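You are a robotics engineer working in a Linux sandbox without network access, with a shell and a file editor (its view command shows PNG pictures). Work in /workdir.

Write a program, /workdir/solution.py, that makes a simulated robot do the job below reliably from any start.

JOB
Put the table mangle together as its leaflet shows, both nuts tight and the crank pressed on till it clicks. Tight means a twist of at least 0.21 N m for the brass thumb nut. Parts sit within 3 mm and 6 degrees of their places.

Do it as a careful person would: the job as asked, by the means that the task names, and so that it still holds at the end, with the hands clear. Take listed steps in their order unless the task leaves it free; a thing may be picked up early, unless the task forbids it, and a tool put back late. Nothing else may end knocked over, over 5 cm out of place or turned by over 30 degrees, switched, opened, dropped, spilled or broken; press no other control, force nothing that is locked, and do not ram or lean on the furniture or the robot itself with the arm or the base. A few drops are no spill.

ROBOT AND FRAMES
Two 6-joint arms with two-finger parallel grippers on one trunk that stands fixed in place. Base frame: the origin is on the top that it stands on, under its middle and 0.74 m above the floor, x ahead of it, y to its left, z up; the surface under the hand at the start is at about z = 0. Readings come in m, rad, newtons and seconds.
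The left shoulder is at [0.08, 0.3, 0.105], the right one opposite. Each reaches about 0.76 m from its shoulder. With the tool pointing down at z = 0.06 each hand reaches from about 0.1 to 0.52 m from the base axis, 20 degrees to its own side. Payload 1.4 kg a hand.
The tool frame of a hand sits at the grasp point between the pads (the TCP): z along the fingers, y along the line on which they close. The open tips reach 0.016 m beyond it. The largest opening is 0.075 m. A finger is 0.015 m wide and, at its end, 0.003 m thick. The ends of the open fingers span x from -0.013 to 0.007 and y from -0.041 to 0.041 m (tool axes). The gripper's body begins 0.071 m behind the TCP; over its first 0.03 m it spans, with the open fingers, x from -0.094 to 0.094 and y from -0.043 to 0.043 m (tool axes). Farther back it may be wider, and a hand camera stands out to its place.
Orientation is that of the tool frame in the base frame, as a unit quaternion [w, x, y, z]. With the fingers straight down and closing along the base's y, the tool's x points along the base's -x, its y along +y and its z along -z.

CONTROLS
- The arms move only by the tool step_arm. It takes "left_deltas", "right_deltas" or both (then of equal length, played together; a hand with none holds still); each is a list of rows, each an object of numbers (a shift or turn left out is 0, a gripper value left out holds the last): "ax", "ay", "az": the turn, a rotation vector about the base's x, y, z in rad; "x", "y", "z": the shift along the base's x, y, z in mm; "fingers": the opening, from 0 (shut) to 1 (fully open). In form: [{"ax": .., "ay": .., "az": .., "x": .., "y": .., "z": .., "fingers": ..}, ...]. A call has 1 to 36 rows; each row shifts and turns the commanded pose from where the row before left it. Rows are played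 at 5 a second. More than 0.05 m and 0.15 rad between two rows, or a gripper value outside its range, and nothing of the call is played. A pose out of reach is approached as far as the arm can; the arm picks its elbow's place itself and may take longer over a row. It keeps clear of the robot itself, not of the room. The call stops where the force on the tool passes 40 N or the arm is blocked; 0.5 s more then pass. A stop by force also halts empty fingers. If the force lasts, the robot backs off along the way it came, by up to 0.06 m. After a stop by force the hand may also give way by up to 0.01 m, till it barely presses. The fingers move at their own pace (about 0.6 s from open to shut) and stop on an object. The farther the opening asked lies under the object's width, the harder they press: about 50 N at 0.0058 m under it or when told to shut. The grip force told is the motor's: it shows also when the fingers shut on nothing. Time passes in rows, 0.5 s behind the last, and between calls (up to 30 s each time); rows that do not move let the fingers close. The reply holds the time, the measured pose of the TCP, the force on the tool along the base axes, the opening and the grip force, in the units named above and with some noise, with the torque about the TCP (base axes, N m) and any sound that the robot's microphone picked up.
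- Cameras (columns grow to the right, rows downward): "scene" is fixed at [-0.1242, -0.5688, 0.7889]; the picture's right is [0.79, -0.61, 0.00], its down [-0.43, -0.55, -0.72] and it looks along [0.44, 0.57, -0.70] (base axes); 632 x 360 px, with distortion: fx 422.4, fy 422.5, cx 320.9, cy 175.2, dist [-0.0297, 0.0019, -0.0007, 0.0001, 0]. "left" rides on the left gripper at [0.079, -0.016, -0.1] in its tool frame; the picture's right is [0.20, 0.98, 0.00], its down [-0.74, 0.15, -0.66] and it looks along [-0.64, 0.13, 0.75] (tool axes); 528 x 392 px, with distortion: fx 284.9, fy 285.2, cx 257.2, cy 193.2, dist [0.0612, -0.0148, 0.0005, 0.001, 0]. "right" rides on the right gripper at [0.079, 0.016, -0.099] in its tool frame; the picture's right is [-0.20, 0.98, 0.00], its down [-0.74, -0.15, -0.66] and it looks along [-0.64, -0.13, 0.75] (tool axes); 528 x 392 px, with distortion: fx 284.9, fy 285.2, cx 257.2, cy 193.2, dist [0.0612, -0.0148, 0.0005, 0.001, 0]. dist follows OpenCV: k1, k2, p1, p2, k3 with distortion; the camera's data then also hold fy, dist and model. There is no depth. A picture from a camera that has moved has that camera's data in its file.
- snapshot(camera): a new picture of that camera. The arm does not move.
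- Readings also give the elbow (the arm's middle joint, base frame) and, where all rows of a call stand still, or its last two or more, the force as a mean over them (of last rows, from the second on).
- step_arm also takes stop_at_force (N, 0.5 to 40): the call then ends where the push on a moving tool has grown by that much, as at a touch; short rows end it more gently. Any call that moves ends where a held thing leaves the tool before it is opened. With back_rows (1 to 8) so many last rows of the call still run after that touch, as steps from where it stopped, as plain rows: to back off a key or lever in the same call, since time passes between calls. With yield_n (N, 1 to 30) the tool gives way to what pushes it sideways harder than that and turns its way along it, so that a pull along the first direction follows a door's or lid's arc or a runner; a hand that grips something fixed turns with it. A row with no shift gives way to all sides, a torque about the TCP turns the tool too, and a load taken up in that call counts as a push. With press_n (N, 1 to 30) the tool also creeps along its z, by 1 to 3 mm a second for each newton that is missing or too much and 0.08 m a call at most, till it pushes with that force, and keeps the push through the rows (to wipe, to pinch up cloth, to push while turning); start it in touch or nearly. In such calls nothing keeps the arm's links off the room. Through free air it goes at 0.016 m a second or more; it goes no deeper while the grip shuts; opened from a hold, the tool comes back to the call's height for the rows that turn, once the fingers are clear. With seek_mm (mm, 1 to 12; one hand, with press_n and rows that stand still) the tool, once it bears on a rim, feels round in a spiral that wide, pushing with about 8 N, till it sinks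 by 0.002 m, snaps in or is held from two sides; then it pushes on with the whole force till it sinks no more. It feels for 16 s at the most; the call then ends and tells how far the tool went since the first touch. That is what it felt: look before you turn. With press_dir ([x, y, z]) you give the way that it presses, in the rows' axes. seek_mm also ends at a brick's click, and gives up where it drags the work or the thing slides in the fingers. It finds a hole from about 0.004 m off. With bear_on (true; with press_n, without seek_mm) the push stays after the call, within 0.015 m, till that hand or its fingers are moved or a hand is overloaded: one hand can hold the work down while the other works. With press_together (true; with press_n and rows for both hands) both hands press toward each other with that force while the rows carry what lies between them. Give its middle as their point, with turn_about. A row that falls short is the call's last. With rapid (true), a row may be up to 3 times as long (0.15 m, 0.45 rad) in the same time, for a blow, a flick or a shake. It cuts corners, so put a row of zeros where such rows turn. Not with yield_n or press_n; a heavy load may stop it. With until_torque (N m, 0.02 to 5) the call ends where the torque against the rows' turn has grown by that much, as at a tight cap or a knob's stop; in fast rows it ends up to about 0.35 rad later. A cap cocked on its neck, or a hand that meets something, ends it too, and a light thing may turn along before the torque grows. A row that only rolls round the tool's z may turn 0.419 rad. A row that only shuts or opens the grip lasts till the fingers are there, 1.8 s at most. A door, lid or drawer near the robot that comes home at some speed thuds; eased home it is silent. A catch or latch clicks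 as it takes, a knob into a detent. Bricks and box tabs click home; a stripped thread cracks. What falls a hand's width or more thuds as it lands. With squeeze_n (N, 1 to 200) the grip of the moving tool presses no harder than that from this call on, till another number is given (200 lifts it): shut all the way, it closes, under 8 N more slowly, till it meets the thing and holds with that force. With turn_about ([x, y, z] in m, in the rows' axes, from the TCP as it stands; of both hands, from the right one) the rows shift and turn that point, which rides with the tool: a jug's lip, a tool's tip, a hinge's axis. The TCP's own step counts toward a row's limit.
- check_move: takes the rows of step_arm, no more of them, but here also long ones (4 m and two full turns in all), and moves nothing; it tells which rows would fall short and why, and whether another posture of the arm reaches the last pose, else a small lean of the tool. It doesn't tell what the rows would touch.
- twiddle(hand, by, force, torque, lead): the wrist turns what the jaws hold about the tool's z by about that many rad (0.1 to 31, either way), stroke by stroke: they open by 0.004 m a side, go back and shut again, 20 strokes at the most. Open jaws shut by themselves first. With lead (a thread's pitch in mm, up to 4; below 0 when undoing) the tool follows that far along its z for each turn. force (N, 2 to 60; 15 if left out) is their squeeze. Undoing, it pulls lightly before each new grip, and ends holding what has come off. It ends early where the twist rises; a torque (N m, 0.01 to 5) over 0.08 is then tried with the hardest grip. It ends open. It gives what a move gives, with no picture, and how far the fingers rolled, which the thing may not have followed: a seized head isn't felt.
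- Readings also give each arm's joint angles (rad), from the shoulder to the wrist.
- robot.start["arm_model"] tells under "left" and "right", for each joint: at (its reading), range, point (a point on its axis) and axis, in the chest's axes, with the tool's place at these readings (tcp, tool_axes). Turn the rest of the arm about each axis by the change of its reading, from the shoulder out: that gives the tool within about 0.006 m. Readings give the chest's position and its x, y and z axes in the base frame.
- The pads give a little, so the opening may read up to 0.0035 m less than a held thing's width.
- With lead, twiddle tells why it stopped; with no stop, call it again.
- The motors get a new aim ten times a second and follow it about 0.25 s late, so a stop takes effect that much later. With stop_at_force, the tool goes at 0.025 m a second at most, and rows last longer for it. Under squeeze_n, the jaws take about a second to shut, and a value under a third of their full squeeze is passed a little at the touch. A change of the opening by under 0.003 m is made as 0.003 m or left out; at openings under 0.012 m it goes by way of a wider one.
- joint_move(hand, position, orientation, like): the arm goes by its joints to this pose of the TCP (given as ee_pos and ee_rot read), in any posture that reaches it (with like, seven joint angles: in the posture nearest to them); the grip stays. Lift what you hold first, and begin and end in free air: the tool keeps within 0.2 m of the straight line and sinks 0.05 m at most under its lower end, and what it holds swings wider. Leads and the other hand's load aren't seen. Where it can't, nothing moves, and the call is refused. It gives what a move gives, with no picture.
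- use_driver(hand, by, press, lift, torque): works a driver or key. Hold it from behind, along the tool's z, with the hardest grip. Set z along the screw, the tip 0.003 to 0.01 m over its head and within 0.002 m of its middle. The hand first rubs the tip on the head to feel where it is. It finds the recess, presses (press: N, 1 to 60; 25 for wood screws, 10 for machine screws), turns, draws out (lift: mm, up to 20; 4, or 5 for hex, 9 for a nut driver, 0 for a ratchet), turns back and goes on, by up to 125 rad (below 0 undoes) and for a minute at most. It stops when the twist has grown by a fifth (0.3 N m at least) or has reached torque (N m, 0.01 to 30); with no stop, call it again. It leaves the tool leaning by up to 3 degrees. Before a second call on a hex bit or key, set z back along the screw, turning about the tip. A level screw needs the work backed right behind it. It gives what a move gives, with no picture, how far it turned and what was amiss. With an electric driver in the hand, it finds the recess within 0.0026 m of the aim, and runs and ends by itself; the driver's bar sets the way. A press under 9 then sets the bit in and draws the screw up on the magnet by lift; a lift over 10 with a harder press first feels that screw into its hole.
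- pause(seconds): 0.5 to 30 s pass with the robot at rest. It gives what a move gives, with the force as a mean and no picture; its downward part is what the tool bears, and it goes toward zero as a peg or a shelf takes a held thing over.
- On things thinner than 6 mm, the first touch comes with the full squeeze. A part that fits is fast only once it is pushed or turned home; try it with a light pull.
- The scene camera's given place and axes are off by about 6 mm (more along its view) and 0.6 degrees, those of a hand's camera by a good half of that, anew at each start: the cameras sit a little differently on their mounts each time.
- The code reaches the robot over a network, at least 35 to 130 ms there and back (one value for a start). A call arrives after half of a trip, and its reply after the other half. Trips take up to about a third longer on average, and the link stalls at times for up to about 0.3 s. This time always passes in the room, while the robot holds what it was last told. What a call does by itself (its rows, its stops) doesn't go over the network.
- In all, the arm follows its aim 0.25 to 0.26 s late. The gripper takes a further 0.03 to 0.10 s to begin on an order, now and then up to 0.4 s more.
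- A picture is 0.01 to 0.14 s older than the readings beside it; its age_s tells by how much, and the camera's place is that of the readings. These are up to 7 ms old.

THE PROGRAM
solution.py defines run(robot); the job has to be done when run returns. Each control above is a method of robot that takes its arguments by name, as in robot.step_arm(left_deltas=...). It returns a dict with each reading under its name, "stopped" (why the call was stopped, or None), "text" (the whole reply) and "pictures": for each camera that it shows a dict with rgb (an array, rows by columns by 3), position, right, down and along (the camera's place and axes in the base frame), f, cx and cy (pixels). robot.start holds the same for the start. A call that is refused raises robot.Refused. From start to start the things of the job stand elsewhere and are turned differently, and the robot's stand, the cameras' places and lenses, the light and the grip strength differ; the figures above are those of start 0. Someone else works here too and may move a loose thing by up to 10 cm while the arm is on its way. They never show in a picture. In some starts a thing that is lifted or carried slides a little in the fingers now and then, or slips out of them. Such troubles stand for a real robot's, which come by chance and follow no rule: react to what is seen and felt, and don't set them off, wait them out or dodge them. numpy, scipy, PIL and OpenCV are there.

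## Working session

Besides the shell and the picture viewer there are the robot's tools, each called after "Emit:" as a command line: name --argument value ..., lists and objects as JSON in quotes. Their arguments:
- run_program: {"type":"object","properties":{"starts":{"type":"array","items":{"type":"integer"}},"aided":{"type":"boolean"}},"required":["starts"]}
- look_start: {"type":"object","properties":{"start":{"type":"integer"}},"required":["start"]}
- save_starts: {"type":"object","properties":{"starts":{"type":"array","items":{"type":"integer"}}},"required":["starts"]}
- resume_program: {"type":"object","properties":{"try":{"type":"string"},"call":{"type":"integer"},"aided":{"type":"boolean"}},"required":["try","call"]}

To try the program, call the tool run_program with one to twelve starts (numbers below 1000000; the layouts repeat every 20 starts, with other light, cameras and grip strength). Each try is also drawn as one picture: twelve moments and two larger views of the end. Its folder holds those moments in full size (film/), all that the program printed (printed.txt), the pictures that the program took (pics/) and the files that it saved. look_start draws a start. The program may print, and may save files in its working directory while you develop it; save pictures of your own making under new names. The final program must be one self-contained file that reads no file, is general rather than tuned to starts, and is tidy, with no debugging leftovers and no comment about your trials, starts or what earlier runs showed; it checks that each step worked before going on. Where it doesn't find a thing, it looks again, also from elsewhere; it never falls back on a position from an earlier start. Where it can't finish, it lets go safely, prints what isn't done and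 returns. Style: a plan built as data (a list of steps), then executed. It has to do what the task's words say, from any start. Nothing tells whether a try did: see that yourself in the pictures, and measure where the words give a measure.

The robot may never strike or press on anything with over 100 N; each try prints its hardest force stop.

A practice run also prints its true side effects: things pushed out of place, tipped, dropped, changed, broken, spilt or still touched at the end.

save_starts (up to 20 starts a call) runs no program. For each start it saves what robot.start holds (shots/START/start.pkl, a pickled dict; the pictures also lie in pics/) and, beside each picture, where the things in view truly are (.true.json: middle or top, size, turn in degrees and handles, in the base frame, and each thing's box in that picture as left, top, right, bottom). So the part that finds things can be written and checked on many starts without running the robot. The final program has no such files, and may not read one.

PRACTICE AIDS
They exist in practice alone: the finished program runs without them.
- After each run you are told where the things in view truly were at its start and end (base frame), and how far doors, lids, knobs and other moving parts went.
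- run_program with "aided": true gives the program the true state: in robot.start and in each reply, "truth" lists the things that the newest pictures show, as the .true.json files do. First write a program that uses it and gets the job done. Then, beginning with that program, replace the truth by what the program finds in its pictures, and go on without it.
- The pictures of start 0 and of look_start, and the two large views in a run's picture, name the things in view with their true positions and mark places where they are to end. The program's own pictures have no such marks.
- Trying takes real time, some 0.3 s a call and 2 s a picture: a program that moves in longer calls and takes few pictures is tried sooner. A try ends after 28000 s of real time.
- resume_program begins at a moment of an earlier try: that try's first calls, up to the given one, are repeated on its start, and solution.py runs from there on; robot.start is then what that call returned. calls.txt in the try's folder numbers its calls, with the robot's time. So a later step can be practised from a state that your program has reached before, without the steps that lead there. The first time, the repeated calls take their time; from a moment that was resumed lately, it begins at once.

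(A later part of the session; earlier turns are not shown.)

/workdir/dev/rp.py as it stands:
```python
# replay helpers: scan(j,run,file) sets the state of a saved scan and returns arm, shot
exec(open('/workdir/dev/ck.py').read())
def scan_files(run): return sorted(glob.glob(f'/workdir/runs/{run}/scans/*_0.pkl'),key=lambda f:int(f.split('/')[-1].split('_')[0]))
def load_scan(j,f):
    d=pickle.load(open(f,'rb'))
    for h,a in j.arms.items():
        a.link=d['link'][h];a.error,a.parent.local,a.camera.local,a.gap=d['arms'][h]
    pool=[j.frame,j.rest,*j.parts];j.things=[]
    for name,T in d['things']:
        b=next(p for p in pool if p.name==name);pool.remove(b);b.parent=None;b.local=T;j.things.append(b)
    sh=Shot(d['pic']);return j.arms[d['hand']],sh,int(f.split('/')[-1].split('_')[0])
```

View /tmp/m616b.png

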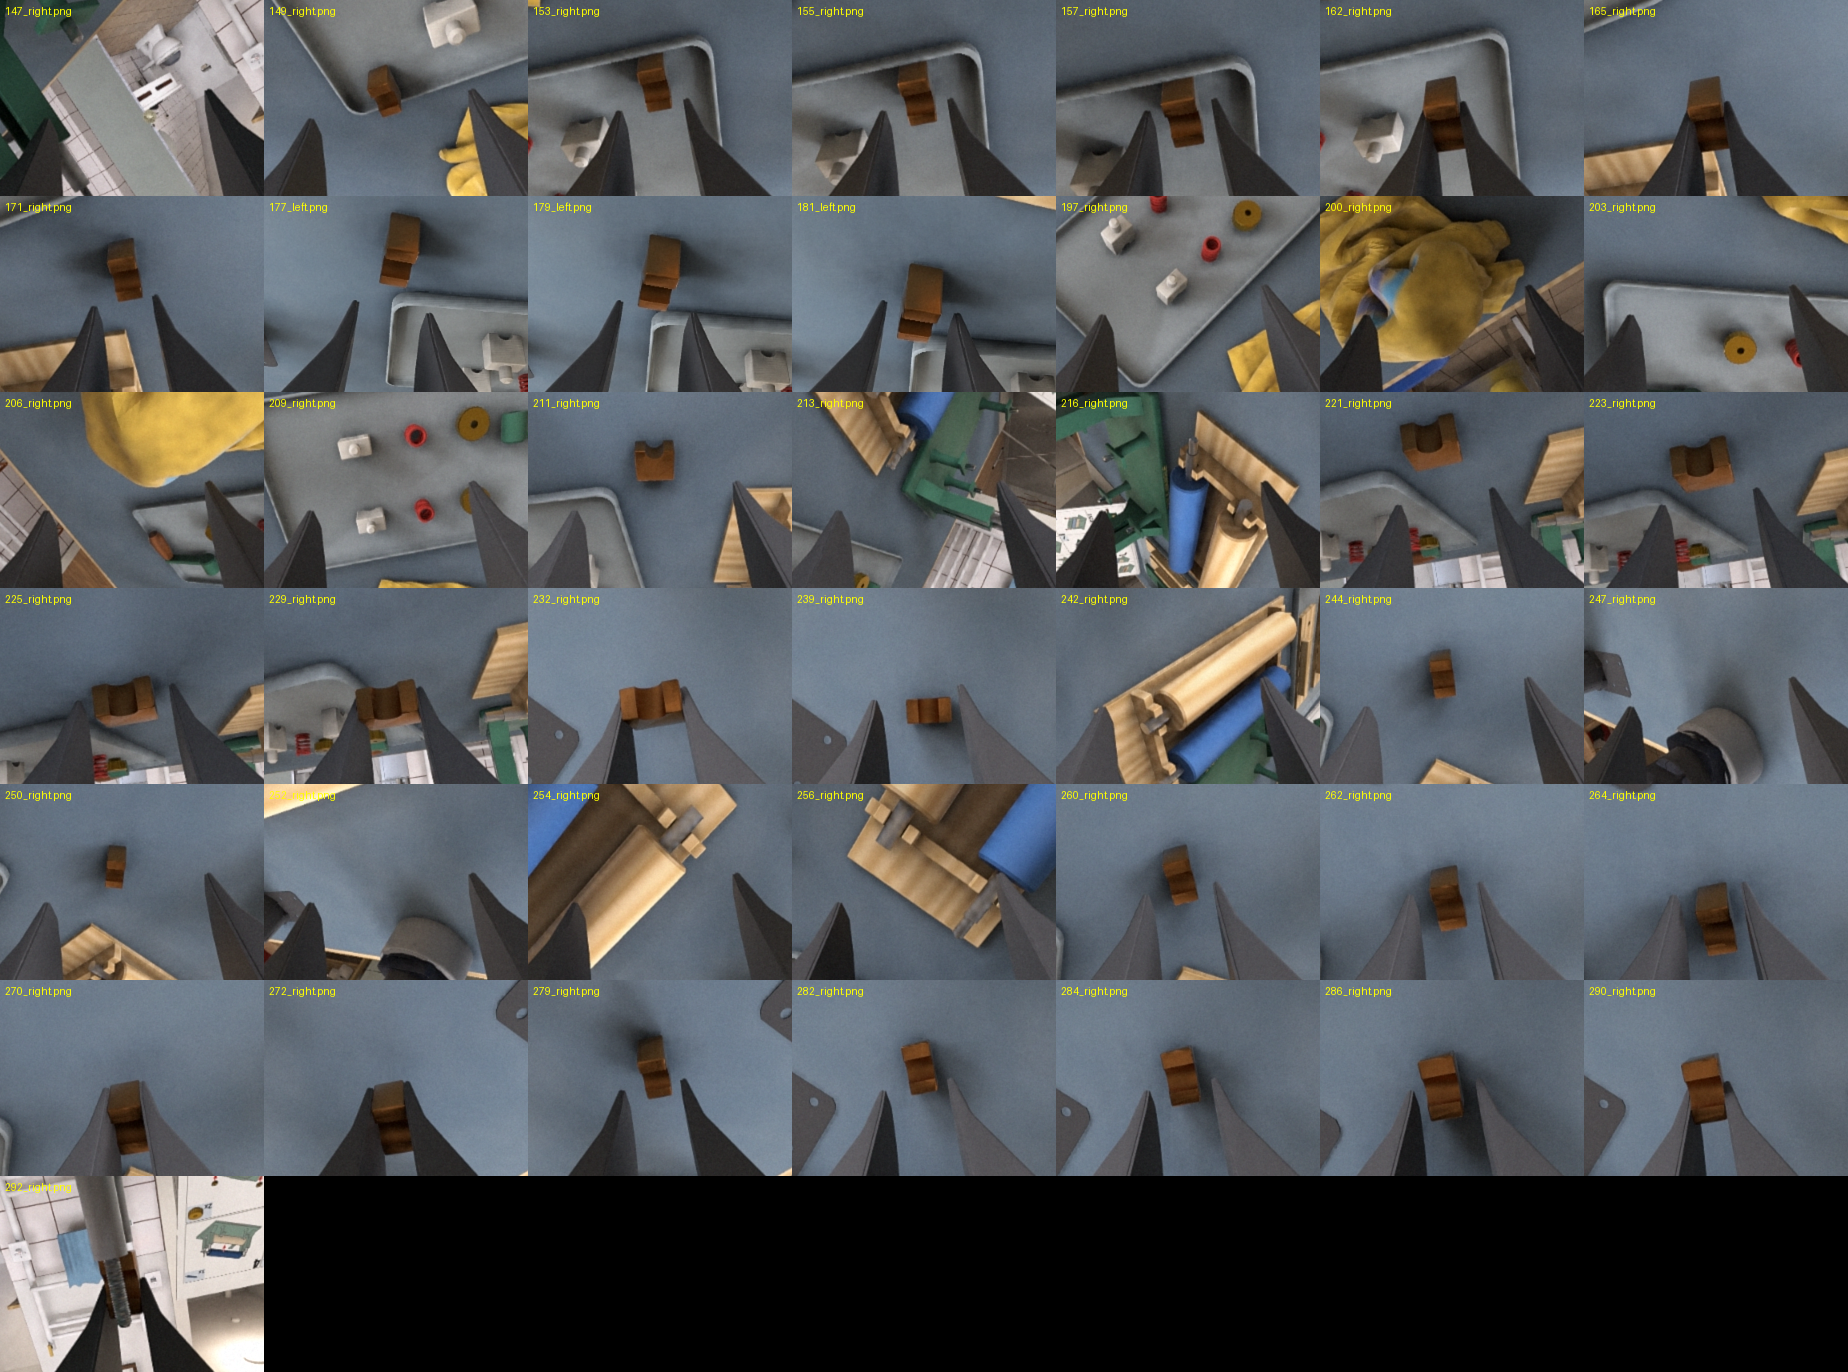

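```bash
cd /workdir && cat src/75_finding.py
```

```text
# ----------------------------------------------------------------------------
# Finding parts
# ----------------------------------------------------------------------------

UNKNOWN = 0.3
LEVELS = (PILLAR_TOP + 10, SHELF_TOP + 8, BASE_TOP, REST_TOP)
LOOKALIKES = {BEARINGS: NUTS, NUTS: BEARINGS, WOOD_ROLLERS: BOARDS, BOARDS: WOOD_ROLLERS}
CONVINCING, LESS_CLEAR = 0.9, {FRAMES: 0.7, RUBBER_ROLLERS: 0.72, CRANKS: 0.75}
Sighting = namedtuple("Sighting", "worth kind pose")
Picture = namedtuple("Picture", "shot camera others")


def best_first(choices):
    return sorted(choices, key=lambda choice: -choice.worth)


def leaflet_zone(frame):
    """The space behind and to the left of the frame where the leaflet leans on its stand."""
    outline = ((85, 0), (175, 300), (400, 0), (400, 300))
    return Hull([(frame[0, 3] + x, frame[1, 3] + y, z) for x, z in outline for y in (200, 750)], "")


def within_reach(points):
    spans = [np.linalg.norm(points[..., :2] - arm_base(hand)[:2, 3], axis=-1) for hand in SIDE]
    nearest = np.minimum(*spans)
    return (nearest > 55) & (nearest < 620) & (points[..., 0] > -45) & (points[..., 0] < 620)


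@lru_cache(maxsize=None)
def probes(kind, rest):
    """Points on a lying part that show its colour, and points in the air just round it."""
    solid, pose, generator = kind.solid, kind.rests[rest], np.random.default_rng(0)
    coloured = [piece.distance(solid.surface) for piece in solid.pieces
                if piece.colour not in ("steel", "hole", "handle")]
    inside = generator.choice(solid.surface[np.min(coloured, 0) < 0.1], 90)
    gap = np.clip(0.12 * kind.size, 5, 14)
    cloud = generator.uniform(solid.corners.min(0) - 2 * gap, solid.corners.max(0) + 2 * gap, (20000, 3))
    halo = cloud[(np.abs(solid.distance(cloud) - gap) < 0.3 * gap) & (apply(pose, cloud)[:, 2] > 0)]
    return apply(pose, inside), apply(pose, generator.choice(halo, 130))


def match_colour(picture, evidence, kind, rest, seeds):
    """The pose near some seeds in which a lying part best fills a patch of colour; also how full and how clearly."""
    generator, (inside, halo) = np.random.default_rng(0), probes(kind, rest)
    x, y, z = np.vstack([inside, halo]).T
    scatter = np.array([0.12 * kind.size, 0.12 * kind.size, 0, 0.3])
    places = np.c_[generator.choice(seeds, 600), generator.uniform(-math.pi, math.pi, 600)]
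    places += scatter * generator.normal(size=places.shape)
    for _ in range(6):
        cos, sin = np.cos(places[:, 3:]), np.sin(places[:, 3:])
        points = places[:, None, :3] + np.stack([cos * x - sin * y, sin * x + cos * y, 0 * cos + z], -1)
        values = sample(evidence, picture.shot.project(apply(inverse(picture.camera), points)))
        full = values[:, :len(inside)].mean(1)
        contrast = full - values[:, len(inside):].mean(1)
        order = np.argsort(-contrast - 0.3 * full)[:12]
        best, scatter = places[order], 0.6 * scatter
        places = np.vstack([best, np.repeat(best, 15, 0) + scatter * generator.normal(size=(180, 4))])
    return shift(*best[0, :3]) @ turn(Z, best[0, 3]) @ kind.rests[rest], full[order[0]], contrast[order[0]]


def match_edges(picture, kind, rest, point):
    """The two unlike poses round a point in which a lying part's edges best go with the picture's grain."""
    shot, back, matches = picture.shot, inverse(picture.camera), []
    steps = np.arange(-20, 20, 1.2 * np.linalg.norm(apply(back, point)) / shot.focal[0])
    moves = np.stack(np.meshgrid(steps, steps, [0]), -1).reshape(-1, 3)
    for angle in kind.headings(kind.rests[rest], 10):
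        pose = shift(*point) @ turn(Z, angle) @ kind.rests[rest]
        edges = visible_edges(shot, kind.solid, back @ pose, most=60)
        if len(edges.points) > FEW_EDGES:
            x, y = edges.normals.T
            moved = apply(back @ pose, edges.points) + (moves @ back[:3, :3].T)[:, None]
            grain = sample(shot.grain, shot.project(moved))
            scores = (grain * np.c_[x * x - y * y, 2 * x * y]).sum(2).mean(1)
            matches.append((scores.max(), shift(*moves[scores.argmax()]) @ pose))
    poses = [pose for score, pose in sorted(matches, key=lambda match: -match[0]) if score > 0.17]
    return poses[:1] + [pose for pose in poses if apart(pose, kind.nearest(poses[0], pose))[1] > 25 * DEG][:1]


def slant(kind):
    """The covariance, round a level pose, of a part that may lean on something."""
    return Part(kind).wobble(np.r_[3, 3, 3, 1.2 / np.sqrt(kind.solid.spans)])


def credit(picture, kind, pose, fit):
    """The share of a part's edges that a fit has found, lessened where little of the part shows."""
    seen = apply(inverse(picture.camera) @ pose, kind.load)
    shown = (picture.shot.shows(seen) & unblocked(picture.others, seen)).mean()
    share = fit.weakest + 0.05 if kind.size < 50 else fit.support
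    return share * min(1.0, fit.count / (25 + kind.size / 3), shown / (0.8 if kind.size < 250 else 0.6))


def try_level(picture, kind, pose):
    """Fit a lying part to the edges near a guess; returns the share of its edges found and the better pose."""
    (shot, camera, others), middle = picture, shift(*apply(pose, kind.middle))
    tilt, rise = (2.5, 7) if kind is FRAMES else (0.7, min(2.5, kind.size / 60))
    sigma = sigmas((2 + kind.size / 40, 2 + kind.size / 40, rise), (tilt, tilt, 2 + 200 / kind.size))

    def moved(values):
        return middle @ motion(values) @ inverse(middle) @ pose

    fit = fit_edges(shot, lambda v: [(kind.solid, inverse(camera) @ moved(v))], np.diag(sigma ** 2), others)
    ray = middle[:3, 3] + fit.values[:3] - camera[:3, 3]
    better = moved(np.r_[fit.values[:3] - ray * fit.values[2] / min(ray[2], -60), 0, 0, fit.values[5]])
    return credit(picture, kind, better, fit), better


def try_leaning(picture, kind, pose):
    """The same for a part that may lean on something."""
    fit = best_fit(picture.shot, kind.solid, inverse(picture.camera) @ pose, slant(kind), picture.others, 0.65)
    better = pose @ motion(fit.values)
    return credit(picture, kind, better, fit), better


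def try_both_ways(attempt, picture, kind, pose):
    """The same for a part that may also lie the other way round; in doubt it faces as it is to be fitted."""
    support, better = attempt(picture, kind, pose)
    pivot = shift(*(kind.solid.pieces[0].corners.mean(0) if kind in ROLLERS else kind.middle))
    twin = better @ pivot @ turn(pose[2, :3], math.pi) @ inverse(pivot)
    if apart(kind.nearest(twin, better), better)[1] < 0.3:
        return support, better
    bias = 1.0 if kind is WOOD_ROLLERS else 0.02
    both = [attempt(picture, kind, each) for each in (better, twin)]
    return max(both, key=lambda tried: tried[0] + bias * tried[1][1, 1])


def try_all_round(pictures, kind, pose):
    """The same for several pictures, which correct the pose one after the other."""
    noise = Part(kind).wobble(sigmas(1.2, 0.6))
    doubt, credits = 0.2 * slant(kind) + 3 * noise, []
    for picture in pictures * 2:
        seen = inverse(picture.camera) @ pose
        fit = fit_edges(picture.shot, lambda v: [(kind.solid, seen @ motion(v))], doubt + noise, picture.others)
        pose, doubt = pose @ motion(fit.values), np.linalg.inv(np.linalg.inv(doubt + noise) + 0.1 * fit.information)
        credits.append(credit(picture, kind, pose, fit))
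    return np.mean(credits[len(pictures):]), pose


class Finder(Station):
    """Looks the table over for parts whose places are not known."""

    def __init__(self, robot, kinds):
        super().__init__(robot, kinds)
        self.ground = Ground(Shot(robot.start["pictures"]["scene"], 1.0))
        self.rest = Body("roller rest", REST, np.eye(4))
        self.finds, self.mirages, self.unseen = {}, [], np.ones(Ground.cells.shape[:2])
        self.leads = {part.kind: 0 * self.unseen for part in (self.frame, *self.parts)}

    def lead(self, kind, point, scatter, weight):
        """Note a reason to look for a kind of part round a point."""
        self.leads[kind] = np.maximum(self.leads.get(kind, 0), weight * nearness(point, scatter))

    def miss(self, part):
        """A part is not where it was thought to be, though probably not far from there."""
        self.things = [thing for thing in self.things if thing is not part]
        self.unseen = np.maximum(self.unseen, nearness(part.middle, 90).clip(0.1))
        self.lead(part.kind, part.middle, 70, 6)
        part.in_the_open, part.upset = False, True

    def evidence(self, shot, colour, known):
        """How much each pixel speaks for a new thing of a colour, given the colours of the known things in view."""
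        masked = (known != "") & ~np.isin(known, list({"green", "wood"} - {colour}))
        masked = cv2.resize(masked.astype(np.uint8), shot.size, interpolation=cv2.INTER_NEAREST)
        masked = cv2.dilate(masked, np.ones((7, 7)))
        return np.where((masked > 0) | (shot.margin < 3), np.float32(UNKNOWN), shot.mask(colour))

    def floor_under(self, kind, eye, ray):
        """The height of what a part that shows along a ray would lie on."""
        for level in LEVELS if kind.size < 100 else ():
            point = eye + ray * (level + kind.size / 3 - eye[2]) / ray[2]
            below = np.array([*point[:2], level - 0.3])
            if level < eye[2] and any(thing.distance(below) < 0 for thing in self.things):
                return level
        if kind in ROLLERS and self.rest not in self.things:
            return CRADLE_Z - 22
        return 0.0 if kind is FRAMES else 2.0

    def patches(self, picture, evidence, kind, near):
        """For each patch of colour that suits a kind of part in size: where its pixels would lie on the table."""
        solid = cv2.morphologyEx((evidence > 0.5).astype(np.uint8), cv2.MORPH_OPEN, np.ones((3, 3)))
        count, labels = cv2.connectedComponents(cv2.dilate(solid, np.ones((3, 3))))
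        (shot, camera, _), extents = picture, np.sort(kind.solid.extents)
        eye, height = camera[:3, 3], 22 if kind is BLOCKS else min(extents[0] / 2, 22)
        for label in range(1, count):
            pixels = np.argwhere((labels == label) & (solid > 0))[:, ::-1]
            rays = shot.rays(pixels[::len(pixels) // 200 + 1]) @ camera[:3, :3].T
            rays = rays[rays[:, 2] < -0.3]
            if not len(rays):
                continue
            floor = self.floor_under(kind, eye, rays.mean(0))
            seeds = eye + rays * (floor + height - eye[2]) / rays[:, 2:]
            seeds[:, 2] = floor
            seeds = seeds[near(seeds) & (self.zones[0].distance(seeds + 20 * Z) > -10)]
            distance = np.linalg.norm(seeds.mean(0) - eye) if len(seeds) else np.inf
            share = len(pixels) * (distance / shot.focal[0]) ** 2 / (extents[1] * extents[2])
            if distance < 800 and kind.colour in ("metal", "red") and 0.2 < share < 3:
                self.lead(kind, seeds.mean(0), 35, 12)
            if distance < (520 if kind.size < 100 else 800) and 0.08 < share < 8:
                yield seeds

    def guesses(self, picture, evidence, kind, seeds, upset):
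        """Poses in which a kind of part would explain a patch, each with a bonus; only an upset part lies anyhow."""
        rests = range(len(kind.rests) if upset else 2 if kind is CRANKS else 1)
        if kind is BLOCKS:
            for rest in rests:
                yield from [(pose, 0.24 if rest else 0.36) for pose in match_edges(picture, kind, rest, seeds.mean(0))]
            return
        matches = [match_colour(picture, evidence, kind, rest, seeds) for rest in rests]
        for rest, (pose, full, contrast) in enumerate(matches):
            self.matched(kind, rest, pose, full, contrast)
            if full > 0.5 and contrast > max(0.15, 0.7 * max(match[2] for match in matches)):
                point = (pose @ inverse(kind.rests[rest]))[:3, 3]
                for guess in [pose, *(match_edges(picture, kind, rest, point) if kind is BEARINGS else ())]:
                    yield guess, 0.5 * contrast + 0.06 * (rest == 0)

    def guesses_on_rest(self, picture, kind, near):
        """Poses in which a wooden part may lie on the roller rest, against which its colour does not show."""
        for x, y in product((-20, 20), (-40, 0, 40)) if self.rest in self.things else ():
            point = apply(self.rest.placed(), (x, y, CRADLE_Z - 22 if kind in ROLLERS else REST_TOP))
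            yield from [(pose, 0.2) for pose in match_edges(picture, kind, 0, point)] if near(point) else ()

    def cradles(self):
        """The poses that a roller can have on the rest."""
        return [self.rest.placed() @ shift(side * CRADLE_X, 0, CRADLE_Z) for side in BOTH if self.rest in self.things]

    def clashes(self, kind, pose):
        """Would a part in this pose lie within the table or a known thing?"""
        points = apply(pose, kind.load)
        depths = [thing.distance(points) for thing in self.things if thing is not self.rest]
        return any((depth < 0).mean() > 0.2 for depth in (points[:, 2] + 3, *depths))

    def refuted(self, kind, pose):
        """Has a closer look failed to show such a part here?"""
        middle = apply(pose, kind.middle)
        return any(other is kind and np.linalg.norm(middle - point) < 15 for other, point in self.mirages)

    def picture(self, arm, shot, without=None):
        return Picture(shot, arm.camera.placed(), self.in_sight(arm, without))

    def candidates(self, picture, kind, near, expected=(), upset=False):
        """The poses that a picture allows for a kind of part, rated."""
        shot, _, others = picture
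        grid = np.stack(np.meshgrid(np.arange(2, shot.size[0], 4), np.arange(2, shot.size[1], 4)), -1)
        known = cast_all(others, shot.rays(grid.reshape(-1, 2)))[1].reshape(grid.shape[:2])
        evidence = self.evidence(shot, kind.colour, known)
        guesses = [guess for seeds in self.patches(picture, evidence, kind, near)
                   for guess in self.guesses(picture, evidence, kind, seeds, upset)]
        guesses += [(pose, 0.42) for pose in self.cradles() if kind in ROLLERS and near(pose[:3, 3])]
        guesses += self.guesses_on_rest(picture, kind, near) if upset and kind.colour == "wood" else ()
        for pose, bonus in guesses + [(pose, 0.43 if kind.size < 100 else 0.49) for pose in expected]:
            for attempt in (try_level, try_leaning) if not self.clashes(kind, pose) else ():
                support, better = try_both_ways(attempt, picture, kind, pose)
                self.tried(kind, better, support, bonus)
                if support > FRAME_FIT:
                    yield Sighting(support + bonus + 0.08 * upset - 0.15 * self.refuted(kind, better), kind, better)
                if not upset or bonus < 0.15 or (kind is BLOCKS and support < 0.3):
                    break

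    def sightings(self, picture, parts, near=within_reach, expected=()):
        """The poses in which a picture shows some parts, best first; a part that looks alike may win instead."""
        kinds, found = [part.kind for part in parts], []
        for kind in dict.fromkeys([*kinds, *(LOOKALIKES.get(kind, kind) for kind in kinds)]):
            upset = any(part.upset for part in parts if part.kind is kind)
            for sighting in self.candidates(picture, kind, near, expected if kind in kinds else (), upset):
                if sighting.worth > LESS_CLEAR.get(kind, CONVINCING):
                    found.append(sighting)
                elif sighting.worth > 0.72 and not self.refuted(kind, sighting.pose):
                    self.lead(kind, apply(sighting.pose, kind.middle), 35, 12)
        chosen = []
        for sighting in best_first(found):
            points = apply(sighting.pose, sighting.kind.load)
            gaps = [other.kind.solid.distance(apply(inverse(other.pose), points)) for other in chosen]
            if all(gap.min() > -1.5 and (gap < 0.7).mean() < 0.3 for gap in gaps):
                chosen.append(sighting)
        return [sighting for sighting in chosen if sighting.kind in kinds]

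    def agreed_poses(self, pictures, part, near):
        """The pose of an upset part that several pictures agree on best, if there is one."""
        kind, tried = part.kind, []
        for picture in pictures:
            found = best_first(self.candidates(picture, kind, near, [part.placed()], True))
            tried += [try_all_round(pictures, kind, sighting.pose) for sighting in found[:5]]
        for support, pose in tried: self.tried(kind, pose, support, -1)
        tried.sort(key=lambda each: -each[0])
        return [pose for support, pose in tried if support > FRAME_FIT and not self.clashes(kind, pose)][:1]

    def find_rest(self, arm, shot):
        """Make out the rest under the rubber roller, with the wooden one beside it."""
        for roller in [thing.placed() for thing in self.things if thing.solid is RUBBER_ROLLER]:
            guesses = [shift(*roller[:2, 3]) @ turn(Z, heading(roller) + angle) @ shift(-CRADLE_X)
                       for angle in (0, math.pi)]
            support, pose = max((try_level(self.picture(arm, shot), LADEN_RESTS, guess) for guess in guesses),
                                key=lambda tried: tried[0])
            self.tried(LADEN_RESTS, pose, support, 0)
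            if support > REST_FIT:
                self.rest.local = pose
                self.things.append(self.rest)

    def adopt(self, arm, shot, part, pose):
        """Take a sighting for a part, if measuring it bears that out."""
        sigma = sigmas((15, 15, 0.05), (0.02, 0.02, 4)) if part is self.frame else sigmas((3, 3, 2.2), (0.4, 0.4, 3))
        self.suppose(part, None, pose, sigma)
        self.belief.widen(part, 0.02 * part.upset * slant(part.kind))
        if self.measure(arm, shot, part):
            self.things.append(part)
            self.finds[part] = part.middle
            self.belief.widen(part, 0.04 * part.straying())

    def chances(self, parts):
        """Where some missing parts may yet be: on what is not bare table, by leads and near parts of their size."""
        if self.frame in parts:
            return self.unseen * nearness(400 * X, 170)
        weights = np.where(self.ground.bare, 0.12, 1.0) * nearness(self.frame.middle, 380)
        for thing in self.things:
            weights[thing.distance(Ground.cells) < 25] *= 0.2
        for small in {part.kind.size < 100 for part in parts}:
            company = [nearness(point, 120) for part, point in self.finds.items() if (part.kind.size < 100) == small]
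            weights += 1.5 * np.max([0 * weights, *company], 0) * np.where(self.ground.bare, 0.3, 1.0)
        return self.unseen * (weights + sum(self.leads[kind] for kind in {part.kind for part in parts}))

    def scan(self, weights, reach):
        """Take a camera to where it sees the most of the weighted cells, and note them as seen; returns its arm."""
        cells = Ground.cells.reshape(-1, 3) + 10 * Z
        points = DICE.choice(cells, 300, p=weights.ravel() / weights.sum())
        spans = cdist(points, points)
        heavy = (spans < 0.25 * reach).sum(1).argmax()
        arm = self.nearer_arm(points[heavy] + DICE.normal(0, 130, 3))
        targets = [points[heavy], *DICE.choice(points[spans[heavy] < 0.4 * reach], 4)]
        joints = np.vstack([viewpoints(arm, target, (0.6 * reach, 0.8 * reach)) for target in targets])

        def quality(rays):
            distance = np.linalg.norm(rays, axis=-1)
            return np.clip((rays[..., 2] / distance - 0.4) / 0.3, 0, 1) / (1 + (distance / reach) ** 6)

        def worth(_, eyes, shown):
            return 12 * (shown * quality(eyes[:, None] - points)).mean(1)

        self.park(self.other(arm))
        self.take_view(arm, DICE.permutation(joints)[:1500], points, worth, self.things)
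        camera = arm.camera.placed()
        seen = apply(inverse(camera), cells)
        shown = unhidden(arm.name, seen) & unblocked(self.in_sight(arm), seen)
        spared = np.where(np.linalg.norm(cells - points[heavy], axis=1) < 0.25 * reach, 0.8, 1.0)
        self.unseen *= (spared * (1 - 0.8 * shown * quality(camera[:3, 3] - cells))).reshape(weights.shape)
        return arm

    def nearer_arm(self, point):
        return self.arms["left" if point[1] > 0 else "right"]

    def search(self, parts, views, reach=420.0):
        """Look from one place after another till the parts are found; tells whether all of them were."""
        for _ in range(views):
            weights = self.chances([part for part in parts if part not in self.things])
            arm = self.scan(weights * within_reach(Ground.cells) * (self.zones[0].distance(Ground.cells) > 0), reach)
            shot = self.snapshot(arm)
            if self.frame in self.things:
                self.measure(arm, shot, self.frame)
            for first in (True, False):
                missing = [part for part in parts if part not in self.things and (part.kind is RUBBER_ROLLERS) == first]
                for sighting in self.sightings(self.picture(arm, shot), missing) if missing else ():
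                    takers = [part for part in missing if part.kind is sighting.kind and part not in self.things]
                    if takers:
                        self.adopt(arm, shot, takers[0], sighting.pose)
                if first and self.rest not in self.things:
                    self.find_rest(arm, shot)
            if all(part in self.things for part in parts):
                return True
        return False

    def fold_arms(self):
        """Raise the hands up and back from wherever they are; find how the cameras sit and where the laundry lies."""
        for arm in self.arms.values():
            if arm.placed()[2, 3] < STUD_TOP + 60:
                lifts = arm.joints + np.array([(0, -0.2, -0.1, 0, 0, 0), (0, -0.45, -0.1, -0.1, 0, 0)])
                self.play(arm, joint_path(arm, arm.joints, [*lifts, PARKED[arm.name]]))
            self.calibrate_camera(arm)
        replies = (self.robot.start, self.robot.snapshot(camera="scene"))
        self.soft_zones = [laundry_zone([Shot(reply["pictures"]["scene"], 1.0) for reply in replies])]

    def find_frame(self):
        """Look for the frame from high above the near part of the table."""
        self.zones = [box((500, 900), (-900, 900), (0, 400), ""), box((220, 900), (-900, 900), (60, STUD_TOP + 20), "")]
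        if not self.search([self.frame], 14, reach=600):
            raise Trouble("the frame is not to be seen")
        if math.cos(heading(self.frame.local)) < 0:
            self.suppose(self.frame, None, self.frame.local @ turn(Z, math.pi), sigmas((10, 10, 0.05), (0.02, 0.02, 2)))
        self.zones, self.finds, self.unseen = [leaflet_zone(self.frame.local)], {}, np.ones_like(self.unseen)

    def survey(self):
        self.search(self.parts, 16)

    def close_look(self, part, taken):
        """A picture of a part from above, in a posture unlike those taken before; also the arm that took it."""
        nearer = self.nearer_arm(part.middle)
        for arm in (nearer, self.other(nearer)):
            self.park(self.other(arm))
            if self.view(arm, part, taken[arm.name], overhead=True):
                break
        taken[arm.name].append(arm.joints)
        shot = self.snapshot(arm)
        self.measure(arm, shot, self.frame)
        return self.picture(arm, shot, part), arm

    def locate(self, part):
        """Make sure from close by where and how a loose part lies, and search for it if it is gone."""
        taken = {hand: [] for hand in SIDE}

        def near(points):
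            return np.linalg.norm(points - middle, axis=-1) < (30 + part.kind.size / 2 if part.upset else 150)

        for _ in range(5):
            sought = part not in self.things
            if sought and not self.search([part], 14 if part.upset else 8):
                part.upset = True
                break
            middle = part.middle
            pictures, arms = zip(*[self.close_look(part, taken) for _ in range(3 if part.upset else 1)])
            self.things.remove(part)
            if part.upset:
                poses = self.agreed_poses(pictures, part, near)
            else:
                poses = [sighting.pose for sighting in self.sightings(pictures[0], [part], near, [part.placed()])]
            if poses:
                self.adopt(arms[-1], pictures[-1].shot, part, poses[0])
            if part not in self.things:
                self.mirages.append((part.kind, middle))
                self.finds.pop(part, None)
                if not sought:
                    self.miss(part)
            elif np.linalg.norm(part.middle - middle) < 20:
                return
            else:
                part.in_the_open = False
        del self.mirages[:-4]
        raise Trouble(f"the {part.name} is not to be found")
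```

```bash
cd /workdir && cat dev/mk.sh && cat dev/final.py && wc -l dev/harness.py dev/rp.py dev/drop.py dev/fake.py && cat dev/harness.py && cat dev/lg.sh
```

```text
#!/bin/bash
# mk.sh 'python overrides' : build solution.py from the modules + harness + dev/main.py
cd /workdir; (cat src/[0-9]*.py dev/harness.py dev/main.py; echo "$1") > solution.py; python3 -m py_compile solution.py
# builds the self-contained solution.py: the modules without the development hooks
import glob,re,sys
s=''.join(open(f).read() for f in sorted(glob.glob('/workdir/src/[0-9]*.py')))
s=re.sub(r'(?m)^ *(for [^\n]*: )?self\.(note|noted|planned|save_rel|strayed|matched|tried)\(.*\n','',s)
out=sys.argv[1] if sys.argv[1:] else '/workdir/solution.py'
open(out,'w').write(s);compile(s,out,'exec');print(len(s.split('\n')),'lines')
  103 dev/harness.py
   11 dev/rp.py
   40 dev/drop.py
   10 dev/fake.py
  164 total

# ---- development harness ----
import pickle,os,time,json,glob,traceback,types
np.set_printoptions(precision=2,suppress=True,linewidth=170)
LOG=open('log.txt','w')
def log(*a): print(*a,file=LOG,flush=True)
exec(open('/workdir/dev/truth.py').read())
class Counted:
    def __init__(s,robot,n=0): s.robot,s.n,s.start,s.Refused,s.clock,s.last=robot,n,robot.start,robot.Refused,0,None
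    def __getattr__(s,name):
        def f(**kw):
            if s.__dict__.get('inject'):
                rows=[v for k,v in kw.items() if k.endswith('deltas')][0];rows[-3]['fingers']=s.inject;s.inject=None
            r=getattr(s.robot,name)(**kw);s.n+=1;s.clock=r.get('clock',s.clock);s.last=r
            extra=[l for l in r['text'].split('\n') if not l.startswith(('left_','right_','clock','chest','taken','left joints','right joints'))]
            if extra and name!='check_move': log('   #%d t%.0f'%(s.n,s.clock),'SAYS',extra)
            return r
        return f
def short(T): v=as_motion(T);return '%s %s'%(np.round(v[:3],1),np.round(v[3:]/DEG,1))
class Dev:
    def note(s,tag,arm,tool):
        a=arm.placed();log('  #%d t%.0f'%(s.robot.n,s.robot.clock),tag,arm.name,'off',np.round(a[:3,3]-tool[:3,3],1),np.round(Rotation.from_matrix(a[:3,:3]@tool[:3,:3].T).as_rotvec()/DEG,1),'F',arm.force,'gap %.1f W %.2f'%(arm.gap,arm.weight))
    def save_rel(s,tag,part): log('  REL',tag,part.name,short(relative(s.frame,part)))
    def pick(s,part,hold):
        super().pick(part,hold);s.fresh=True
    def nudge(s,part):
        log('  NUDGE',part.name,short(part.placed()));super().nudge(part)
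    def put_down(s,arm,hold):
        log('  PUT',arm.load.name,short(hold.pose),'lean %.0f'%(apart(hold.pose,hold.pose@hold.grasp.tool@arm.load.local)[1]/DEG));super().put_down(arm,hold)
    def play(s,arm,path,*a,**k):
        if arm.load is not None and s.__dict__.get('fresh') and arm.escape is None:
            s.fresh=False
            if len(path)>6 and DROPS.get(s.__dict__.get('step'),0)>RNG.uniform():
                DROPS[s.step]*=.2;n=min(int(RNG.integers(5,13)),len(path)-1);s.robot.inject=min(1,(arm.gap+14)/75);super().play(arm,path[:n],free=False)
                log('  INJECTED',arm.load.name,short(arm.load.placed()));s.set_fingers(arm,0);raise Dropped('injected')
        super().play(arm,path,*a,**k);q=np.atleast_2d(path)[-1];T=link_poses(arm.parent.local,q)[-1]
        log('      play #%d'%s.robot.n,arm.name[0],len(np.atleast_2d(path)),'off',np.round(arm.placed()[:3,3]-T[:3,3],1),'dq',(arm.joints-q)/DEG,'push',arm.push.astype(int),'c',arm.bias/DEG,'w',arm.band/DEG,'F',arm.force,'W %.2f'%arm.weight)
        with open('stiff.txt','a') as f: print(arm.name,*solve_joints(arm_base(arm.name),arm.aim),*arm.motors(s.robot.last),*arm.force,*arm.torque,file=f)
    def set_fingers(s,arm,gap,**k):
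        n=s.robot.n;super().set_fingers(arm,gap,**k);log('      fingers #%d'%s.robot.n,arm.name[0],'to %.0f: %.1f'%(gap,arm.gap),k,s.robot.last[arm.name+'_grip_force'],'LATE'*(s.robot.n>n+1))
    def snapshot(s,arm):
        shot=super().snapshot(arm);shot.n=s.robot.n;shot.pic=s.robot.last['pictures'][arm.name];shot.pic['gains']=np.median(arm.gains,0);return shot
    def noted(s,arm,shot,body,before,fit):
        if fit.count:
            log('    #%d'%shot.n,arm.name[0],body.name,'sup %.2f n %d'%(fit.support,fit.count),'fit',short(motion(fit.values)),'d %.0f'%np.linalg.norm(before[:3,3]))
            os.makedirs('fits',exist_ok=True)
            sid=lambda so:([k for k,v in globals().items() if v is so]+[float(2*so.pieces[0].corners[0,1]+1.6) if isinstance(so.pieces[0],Hull) else 0])[0]
            pickle.dump(dict(solid=sid(body.solid),before=before,pose=before@motion(fit.values),others=[(sid(so),T) for so,T in s.in_sight(arm,body)],sup=fit.support,camera=arm.camera.placed(),hand=arm.name),open('fits/%d_%s.pkl'%(shot.n,body.name.split()[-1]),'wb'))
            if not os.path.exists('fits/%d.pic'%shot.n): pickle.dump(shot.pic,open('fits/%d.pic'%shot.n,'wb'))
    def report(s):
        log('   laundry',[z.corners[:12].mean(0) for z in s.soft_zones])
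        for t in s.things: log('   thing',t.name,short(relative(s.frame,t)) if getattr(t,'seat',None) else short(t.placed()))
        for a in s.arms.values(): log('   arm',a.name,a.error[:6]/DEG,short(inverse(arm_base(a.name))@a.parent.local),'mount',short(inverse(camera_mount(a.name))@a.camera.local))
    def save(s,tag):
        names={id(v):k for k,v in globals().items() if isinstance(v,(Solid,Kind,type)) and (not isinstance(v,type) or v.__module__==Arm.__module__ or v in(Attitude,Grasp,Hold,Errand))};names.update({id(st.arguments[-1]):k for k,st in enumerate(PLAN) if st.arguments})
        class P(pickle.Pickler):
            def persistent_id(p,o): return 'robot' if o is s.robot else names.get(id(o))
        with open('ck_%s.pkl'%tag,'wb') as f: P(f).dump((s.robot.n,s.__dict__))
        log('CHECKPOINT',tag,'call',s.robot.n,'t %.0f'%s.robot.clock)
    def restore(s,path):
        class U(pickle.Unpickler):
            def persistent_load(u,k): return s.robot if k=='robot' else PLAN[k].arguments[-1] if isinstance(k,int) else globals()[k]
        n,d=U(open(path,'rb')).load();s.__dict__.update(d);s.robot.n=n
        for p in [s.frame,*s.parts]: p.__dict__.setdefault('upset',False)
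        m=len(Ground.xs)-len(s.unseen);pad=lambda a:np.pad(a,((m,0),(0,0)),'edge')
        s.unseen=pad(s.unseen);s.leads={k:pad(v) for k,v in s.leads.items()};s.ground.bare=pad(s.ground.bare);s.ground.room=pad(s.ground.room)
        for a in s.arms.values(): a.__dict__.setdefault('gains',[])
        s.__dict__.setdefault('soft_zones',[]);s.uneven=[u[:2] for u in s.uneven];s.attempt=0;s.finds=s.finds if isinstance(s.finds,dict) else {}
    def from_truth(s,start):
        F,parts=layout(start);s.zones=[leaflet_zone(F)];s.soft_zones=[laundry_zone([Shot(s.robot.start['pictures']['scene'],1.0)])];s.suppose(s.frame,None,F,sigmas((1,1,.05),(.02,.02,.7)));s.things=[s.frame]
        for k,T in parts:
            p=[p for p in s.parts if p.kind is k and p not in s.things][0];s.suppose(p,None,T,sigmas((2,2,1),(.3,.3,2)));s.things.append(p)
        a,b=[t.local for t in s.things[1:] if t.kind.axis[1]];R=a.copy();R[:3,3]=(a[:3,3]+b[:3,3])/2*(1,1,0);s.rest.local=R;s.things.append(s.rest)
    def strayed(s,body,fit): log('    STRAYED',body.name,'%.2f'%fit.support,short(motion(fit.values)))
    def matched(s,kind,rest,pose,full,contrast):
        if full>.4: log('       match',kind.name,rest,short(pose),'full %.2f contrast %.2f'%(full,contrast))
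    def tried(s,kind,pose,support,bonus): log('       tried',kind.name,short(pose),'sup %.2f bonus %.2f'%(support,bonus))
    def picture(s,arm,shot,*a):
        if hasattr(shot,'n') and not os.path.exists('scans/%d_0.pkl'%shot.n):
            os.makedirs('scans',exist_ok=True)
            pickle.dump(dict(pic=shot.pic,hand=arm.name,camera=arm.camera.placed(),link={h:a.link for h,a in s.arms.items()},arms={h:(a.error,a.parent.local,a.camera.local,a.gap) for h,a in s.arms.items()},things=[(t.name,t.placed()) for t in s.things if t not in a]),open('scans/%d_0.pkl'%shot.n,'wb'))
        return super().picture(arm,shot,*a)
    def sightings(s,pic,*a):
        t=time.process_time();r=super().sightings(pic,*a)
        log('   SIGHT #%d'%getattr(pic.shot,'n',0),'%.1fs'%(time.process_time()-t),[(x.kind.name,'%.2f'%x.worth,tuple(int(v) for v in x.pose[:3,3])) for x in r]);return r
    def agreed_poses(s,pics,part,*a):
        t=time.process_time();r=super().agreed_poses(pics,part,*a)
        log('   AGREED',[getattr(p.shot,'n',0) for p in pics],part.name,'%.1fs'%(time.process_time()-t),[short(x) for x in r]);return r
    def against_truth(s,start):
        F,parts=layout(start);G=min((s.frame.placed(),s.frame.placed()@turn(Z,math.pi)),key=lambda T:apart(T,F)[1]);out=['frame %.0f/%.1f'%(apart(G,F)[0],apart(G,F)[1]/DEG)]
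        for p in s.parts:
            if p not in s.things: out.append('MISSING '+p.name);continue
            if p.seat: continue
            P=F@inverse(G)@p.placed();e=[apart(P,p.kind.nearest(T,P)) for k,T in parts if k is p.kind]
            d,a=min(e) if e else (0,0);log('   TRUTH',p.name,'%.1f %.1f'%(d,a/DEG),short(P))
            if d>6 or a>8*DEG: out.append('%s %.0f/%.0f'%(p.name,d,a/DEG))
        return out
PLAN=build_plan();PARTS=[st.arguments[0] for st in PLAN if st.action is Assembler.fit]
def start_number(): return int(os.getcwd().split('start')[-1].split('_')[0])
def _planned(s,cost,grasps,stops,count,poses,pick,place):
    tilt=lambda h:'held' if h.pose is None else '%.0f/%.2f'%(np.degrees(np.arccos(-(h.pose@h.grasp.tool)[2,2])),h.arm.room(h.joints).min())
    s.last_plan='%.1f %s %s w%.0f pick %s seat %s'%(cost,''.join('LR'[g//count] if k%2==0 else '~'*int(g!=grasps[k-1]) for k,g in enumerate(grasps)),[tuple(int(v) for v in poses[k][:3,3]) for k in stops],place.grasp.width,tilt(pick),tilt(place));s.last_place=place;log('  PLAN',s.last_plan)
Dev.planned=_planned
#!/bin/bash
# lg.sh run_start [tail lines] : the log without plays
grep -v -e "^      play" -e "^   thing" -e '^  File' -e '^    [~^]' -e '^Traceback' /workdir/runs/$1/log.txt | tail -${2:-40} | cut -c1-${3:-150}
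```

```bash
cd /workdir && cat src/70_robot.py
```

```text
# ----------------------------------------------------------------------------
# Moving and looking
# ----------------------------------------------------------------------------

PARKED = {hand: np.array([0.95 * side, -0.45, 1.0, 1.35, 0, 0]) for hand, side in SIDE.items()}
GOOD_FIT, FRAME_FIT, REST_FIT = 0.3, 0.42, 0.38
CLUTTER = 60.0


class Blocked(Trouble):
    """There is no clear way, and nothing has moved."""


class Hemmed(Trouble):
    """No hand can take a part as it lies and bring it to its place."""


class Dropped(Trouble):
    """The part has left the fingers."""


class Station:
    """The robot, and all that is known of the table before it."""

    def __init__(self, robot, kinds):
        self.robot, self.belief = robot, Belief()
        self.arms = {hand: Arm(hand, self.belief, robot.start) for hand in SIDE}
        self.frame, *self.parts = [self.belief.add(Part(kind), np.zeros(6)) for kind in (FRAMES, *kinds)]
        self.things, self.zones, self.soft_zones, self.clicks, self.attempt = [], [], [], 0, 0

    def other(self, arm):
        return self.arms["left" if arm.name == "right" else "right"]

    def space(self, arm, without=(), parked=False, coming=()):
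        """An arm's free space with the other one parked, or as it is and in the postures to come."""
        other = self.other(arm)
        placed = [(thing.solid, thing.placed()) for thing in self.things if thing not in (arm.load, *without)]
        zones = self.zones + self.soft_zones * (self.attempt < 6)
        return Space(arm, placed, zones, other, PARKED[other.name] if parked else [other.joints, *coming])

    def call(self, control, **arguments):
        reply = getattr(self.robot, control)(**arguments)
        for arm in self.arms.values():
            arm.read(reply)
        self.clicks += "click" in reply["text"] or "snap" in reply["text"]
        return reply

    def play(self, arm, path, fingers=None, free=True, leads=0.0, **options):
        """Go along a path of joint angles; `free` tells that nothing is touched on the way."""
        path = np.atleast_2d(path)
        if (arm.room(path) < -0.35).any():
            raise Trouble("a pose is out of the arm's reach")
        start = arm.joints
        for first in range(0, len(path), 36):
            piece, piece_leads = path[first:first + 36], np.broadcast_to(leads, path.shape)[first:first + 36]
            rows = arm.rows(piece, fingers, piece_leads)
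            if len(piece) > 1:
                arm.link = piece[-2] - arm.offsets
            try:
                reply = self.call("step_arm", **{arm.name + "_deltas": rows}, **options)
            except self.robot.Refused as refusal:
                self.call("pause", seconds=0.5)
                arm.lose_aim()
                raise Trouble(str(refusal)) from None
            if reply["stopped"]:
                arm.aim = link_poses(arm_base(arm.name), arm.motor_joints)[-1]
                raise (Dropped if "left the tool" in reply["stopped"] else Trouble)(reply["stopped"])
            if "out of reach" in reply["text"]:
                arm.lose_aim()
                free = False
        arm.travelled(np.abs(np.diff([start, *path], axis=0)).sum(0).max())
        moved = np.abs(path - start).max(0) * LEVER > 0.2
        if free and moved.any():
            arm.learn_drive(moved)

    def straight(self, arm, tool, step=8.0, **options):
        """Move the tool along a straight line, by so many mm a row."""
        start = arm.placed()
        distance, angle = apart(start, tool)
        count = int(max(distance, 250 * angle) / step) + 1
        self.play(arm, arm.solve(np.array([blend(start, tool, (k + 1) / count) for k in range(count)])), **options)

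    def settle(self, arm, tool, tolerance=0.6, tries=5, loose=Z):
        """Correct what friction leaves of a move, mainly across the loose way; tells how far off the tool still is."""
        for attempt in range(tries + 1):
            error = (arm.placed() - tool)[:3, 3]
            off = math.hypot(np.linalg.norm(error - 0.65 * (error @ loose) * loose), 40 * apart(arm.placed(), tool)[1])
            if off < tolerance or attempt == tries:
                return off
            self.straight(arm, tool)

    def travel(self, arm, joints, fingers=None, space=None):
        """Go through free air to a posture, with the fingers narrowed before or widened after."""
        if fingers is not None and fingers < arm.gap - 3:
            self.set_fingers(arm, fingers)
        space, load = space or self.space(arm), arm.burden
        routes = (space.route(arm.joints, joints, arm.gap, load, margin) for margin in (16, 8, 4))
        route = next(filter(None, routes), None)
        if route is None:
            raise Blocked("no clear way")
        self.play(arm, joint_path(arm, arm.joints, route, 1.0 if load is None else 0.6))
        tool = link_poses(arm.parent.local, joints)[-1]
        if self.settle(arm, tool, 2.5, 2) > (6 if arm.room(joints) > 0.03 else 10):
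            arm.lose_aim()
        if self.settle(arm, tool, 6, 2) > 12:
            raise Trouble("the arm did not get where it was sent")
        if fingers is not None and fingers > arm.gap + 3:
            self.set_fingers(arm, fingers)

    def park(self, arm):
        if np.abs(arm.joints - PARKED[arm.name]).max() > 0.15:
            self.travel(arm, PARKED[arm.name])

    def make_room(self, arm):
        """Take the other arm out of an arm's way, if it can get by."""
        with suppress(Blocked):
            self.park(self.other(arm))

    def set_fingers(self, arm, gap, **options):
        """Open or shut the fingers, and give them more time if they have neither got there nor met anything."""
        gap = float(np.clip(gap, 0, FULL_GAP))
        reply = self.call("step_arm", **{arm.name + "_deltas": [{"fingers": gap / FULL_GAP}, {}]}, **options)
        if abs(arm.gap - gap) > 3 and reply[arm.name + "_grip_force"] < 4:
            self.call("pause", seconds=0.8)

    def snapshot(self, arm):
        picture = self.robot.snapshot(camera=arm.name)["pictures"][arm.name]
        arm.gains.append(whitening(picture))
        shot = Shot(picture, np.median(arm.gains, 0))
        arm.follow(solve_joints(arm_base(arm.name), shot.read @ inverse(camera_mount(arm.name))))
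        return shot

    def in_sight(self, arm, without=None):
        """The solids that can hide something from an arm's camera, with their poses in it."""
        back, other = inverse(arm.camera.placed()), self.other(arm)
        solids = [(body.solid, body) for body in (arm, other, *self.things) if body is not without]
        return [(solid, back @ body.placed()) for solid, body in (*solids, (OWN_PALM, arm), (WRIST, other))]

    def suppose(self, part, parent, pose, sigma):
        self.belief.assume(part, parent, pose)
        self.belief.widen(part, part.wobble(sigma))

    def measure(self, arm, shot, body):
        """Fit a body to a picture and, if it is there, learn from that. Tells whether it was."""
        pose, slope = relative(arm.camera, body), self.belief.slope(arm.camera, body)
        extents, spans, rough = body.solid.extents, body.solid.spans, 0.2 if body is self.frame or body is arm else 0.6
        line = pose[:3, :3].T @ apply(pose, body.solid.marks.mean(0))
        noise = np.diag(np.square([0.2] * 3 + list(rough * 1.3 / spans)))
        noise[:3, :3] += np.outer(line, line) * (rough / np.median(extents)) ** 2
        prior = slope @ self.belief.covariance @ slope.T + noise + np.diag(np.square([0.4] * 3 + list(0.4 / spans)))
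        least, fair = (FRAME_FIT, 0.48) if body is self.frame else (GOOD_FIT, 0.58)
        others = self.in_sight(arm, body)
        fit = best_fit(shot, body.solid, pose, prior, others, least + 0.1)
        if body is not arm and fit.support < fair and fit.count >= FEW_EDGES:
            wide = best_fit(shot, body.solid, pose, prior + body.straying(), others, fair + 0.1)
            more = wide.support * wide.count > max(20, 1.25 * fit.support * fit.count)
            if more and wide.support > max(fit.support + 0.15, 0.5):
                fit, prior = wide, prior + body.straying()
                self.belief.widen(body, body.straying())
                self.strayed(body, wide)
        self.noted(arm, shot, body, pose, fit)
        if fit.support < least or fit.count < FEW_EDGES:
            return False
        soften = np.linalg.inv(np.eye(6) + 0.5 * fit.information @ noise)
        evidence = (fit.information + np.linalg.inv(prior)) @ fit.values
        self.belief.learn(slope, 0.5 * soften @ fit.information, 0.5 * soften @ evidence)
        return True

    def look(self, arm, *bodies):
        """Take a picture and measure the frame and the bodies in it; tells whether all of these were there."""
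        shot = self.snapshot(arm)
        if self.frame not in bodies:
            self.measure(arm, shot, self.frame)
        return all([self.measure(arm, shot, body) for body in bodies])

    def take_view(self, arm, joints, points, worth, hiding, coming=()):
        """Go to the best of some postures for seeing points; worth(rows, eyes, shown) rates some of them."""
        cameras, other = link_poses(arm.parent.local, joints)[-1] @ arm.camera.local, self.other(arm)
        backs = np.linalg.inv(cameras)
        seen = apply(backs, points)
        shown = unhidden(arm.name, seen)

        def ranked(rows):
            effort = 0.05 * np.abs(joints[rows] - arm.joints).sum(1)
            return rows[np.argsort(effort - worth(rows, cameras[rows, :3, 3], shown[rows]))]

        solids = [(thing.solid, thing.placed()) for thing in (*hiding, other)] + [(WRIST, other.placed())]
        space, order, clear = self.space(arm, coming=coming), ranked(np.arange(len(joints))), []
        for first in range(0, len(order), 80):
            batch = order[first:first + 80]
            clear += list(batch[space.clearance(joints[batch], FULL_GAP, floor=CLUTTER) > 18][:7])
            if len(clear) > 50:
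                break
        for k in clear:
            shown[k] &= unblocked([(solid, backs[k] @ pose) for solid, pose in solids], seen[k])
        for k in ranked(np.array(clear, int))[:6]:
            with suppress(Blocked):
                self.travel(arm, joints[k], FULL_GAP, space)
                return True
        return False

    def view(self, arm, body, unlike=(), coming=(), overhead=False):
        """Take the camera to where it learns most about a body, in a posture unlike the given ones."""
        pose, marks = body.placed(), body.solid.marks
        doubt, middle = self.belief.doubt(None if body is self.frame else self.frame, body), apply(pose, marks.mean(0))
        joints = viewpoints(arm, middle, (160, 210, 270, 340))
        novelty = np.zeros(len(joints))
        if len(unlike):
            novelty = np.linalg.norm((joints[:, None] - unlike) * (1.5, 1, 1, 1, 1, 0.5), axis=2).min(1).clip(0, 1.4)

        def worth(rows, eyes, shown):
            steepness = np.minimum(unit(eyes - middle)[:, 2], 0.8)
            return (2 * sharpness(doubt, marks, apply(inverse(pose), eyes), shown) + 0.8 * novelty[rows]
                    + 2 * shown.mean(1) + 6 * overhead * (steepness + shown.mean(1)))

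        hiding = [thing for thing in self.things if thing is not body]
        return self.take_view(arm, joints, apply(pose, marks), worth, hiding, coming)

    def inspect(self, arm, body, unlike=()):
        """Look at a body from a good place; tells whether it was there."""
        return self.view(arm, body, unlike) and self.look(arm, body)

    def calibrate_camera(self, arm):
        """Find how the camera sits on its mount from the fingers in its pictures."""
        for gap in (25, 50, FULL_GAP):
            self.set_fingers(arm, gap)
            self.measure(arm, self.snapshot(arm), arm)

    def calibrate_arms(self):
        """Find each arm's errors from the frame, seen with the wrist in unlike postures."""
        for arm in self.arms.values():
            self.park(self.other(arm))
            taken, good = [arm.joints], 0
            while good < 5:
                good += self.inspect(arm, self.frame, taken)
                taken.append(arm.joints)
                if len(taken) > 12:
                    raise Trouble("the frame cannot be made out")
```

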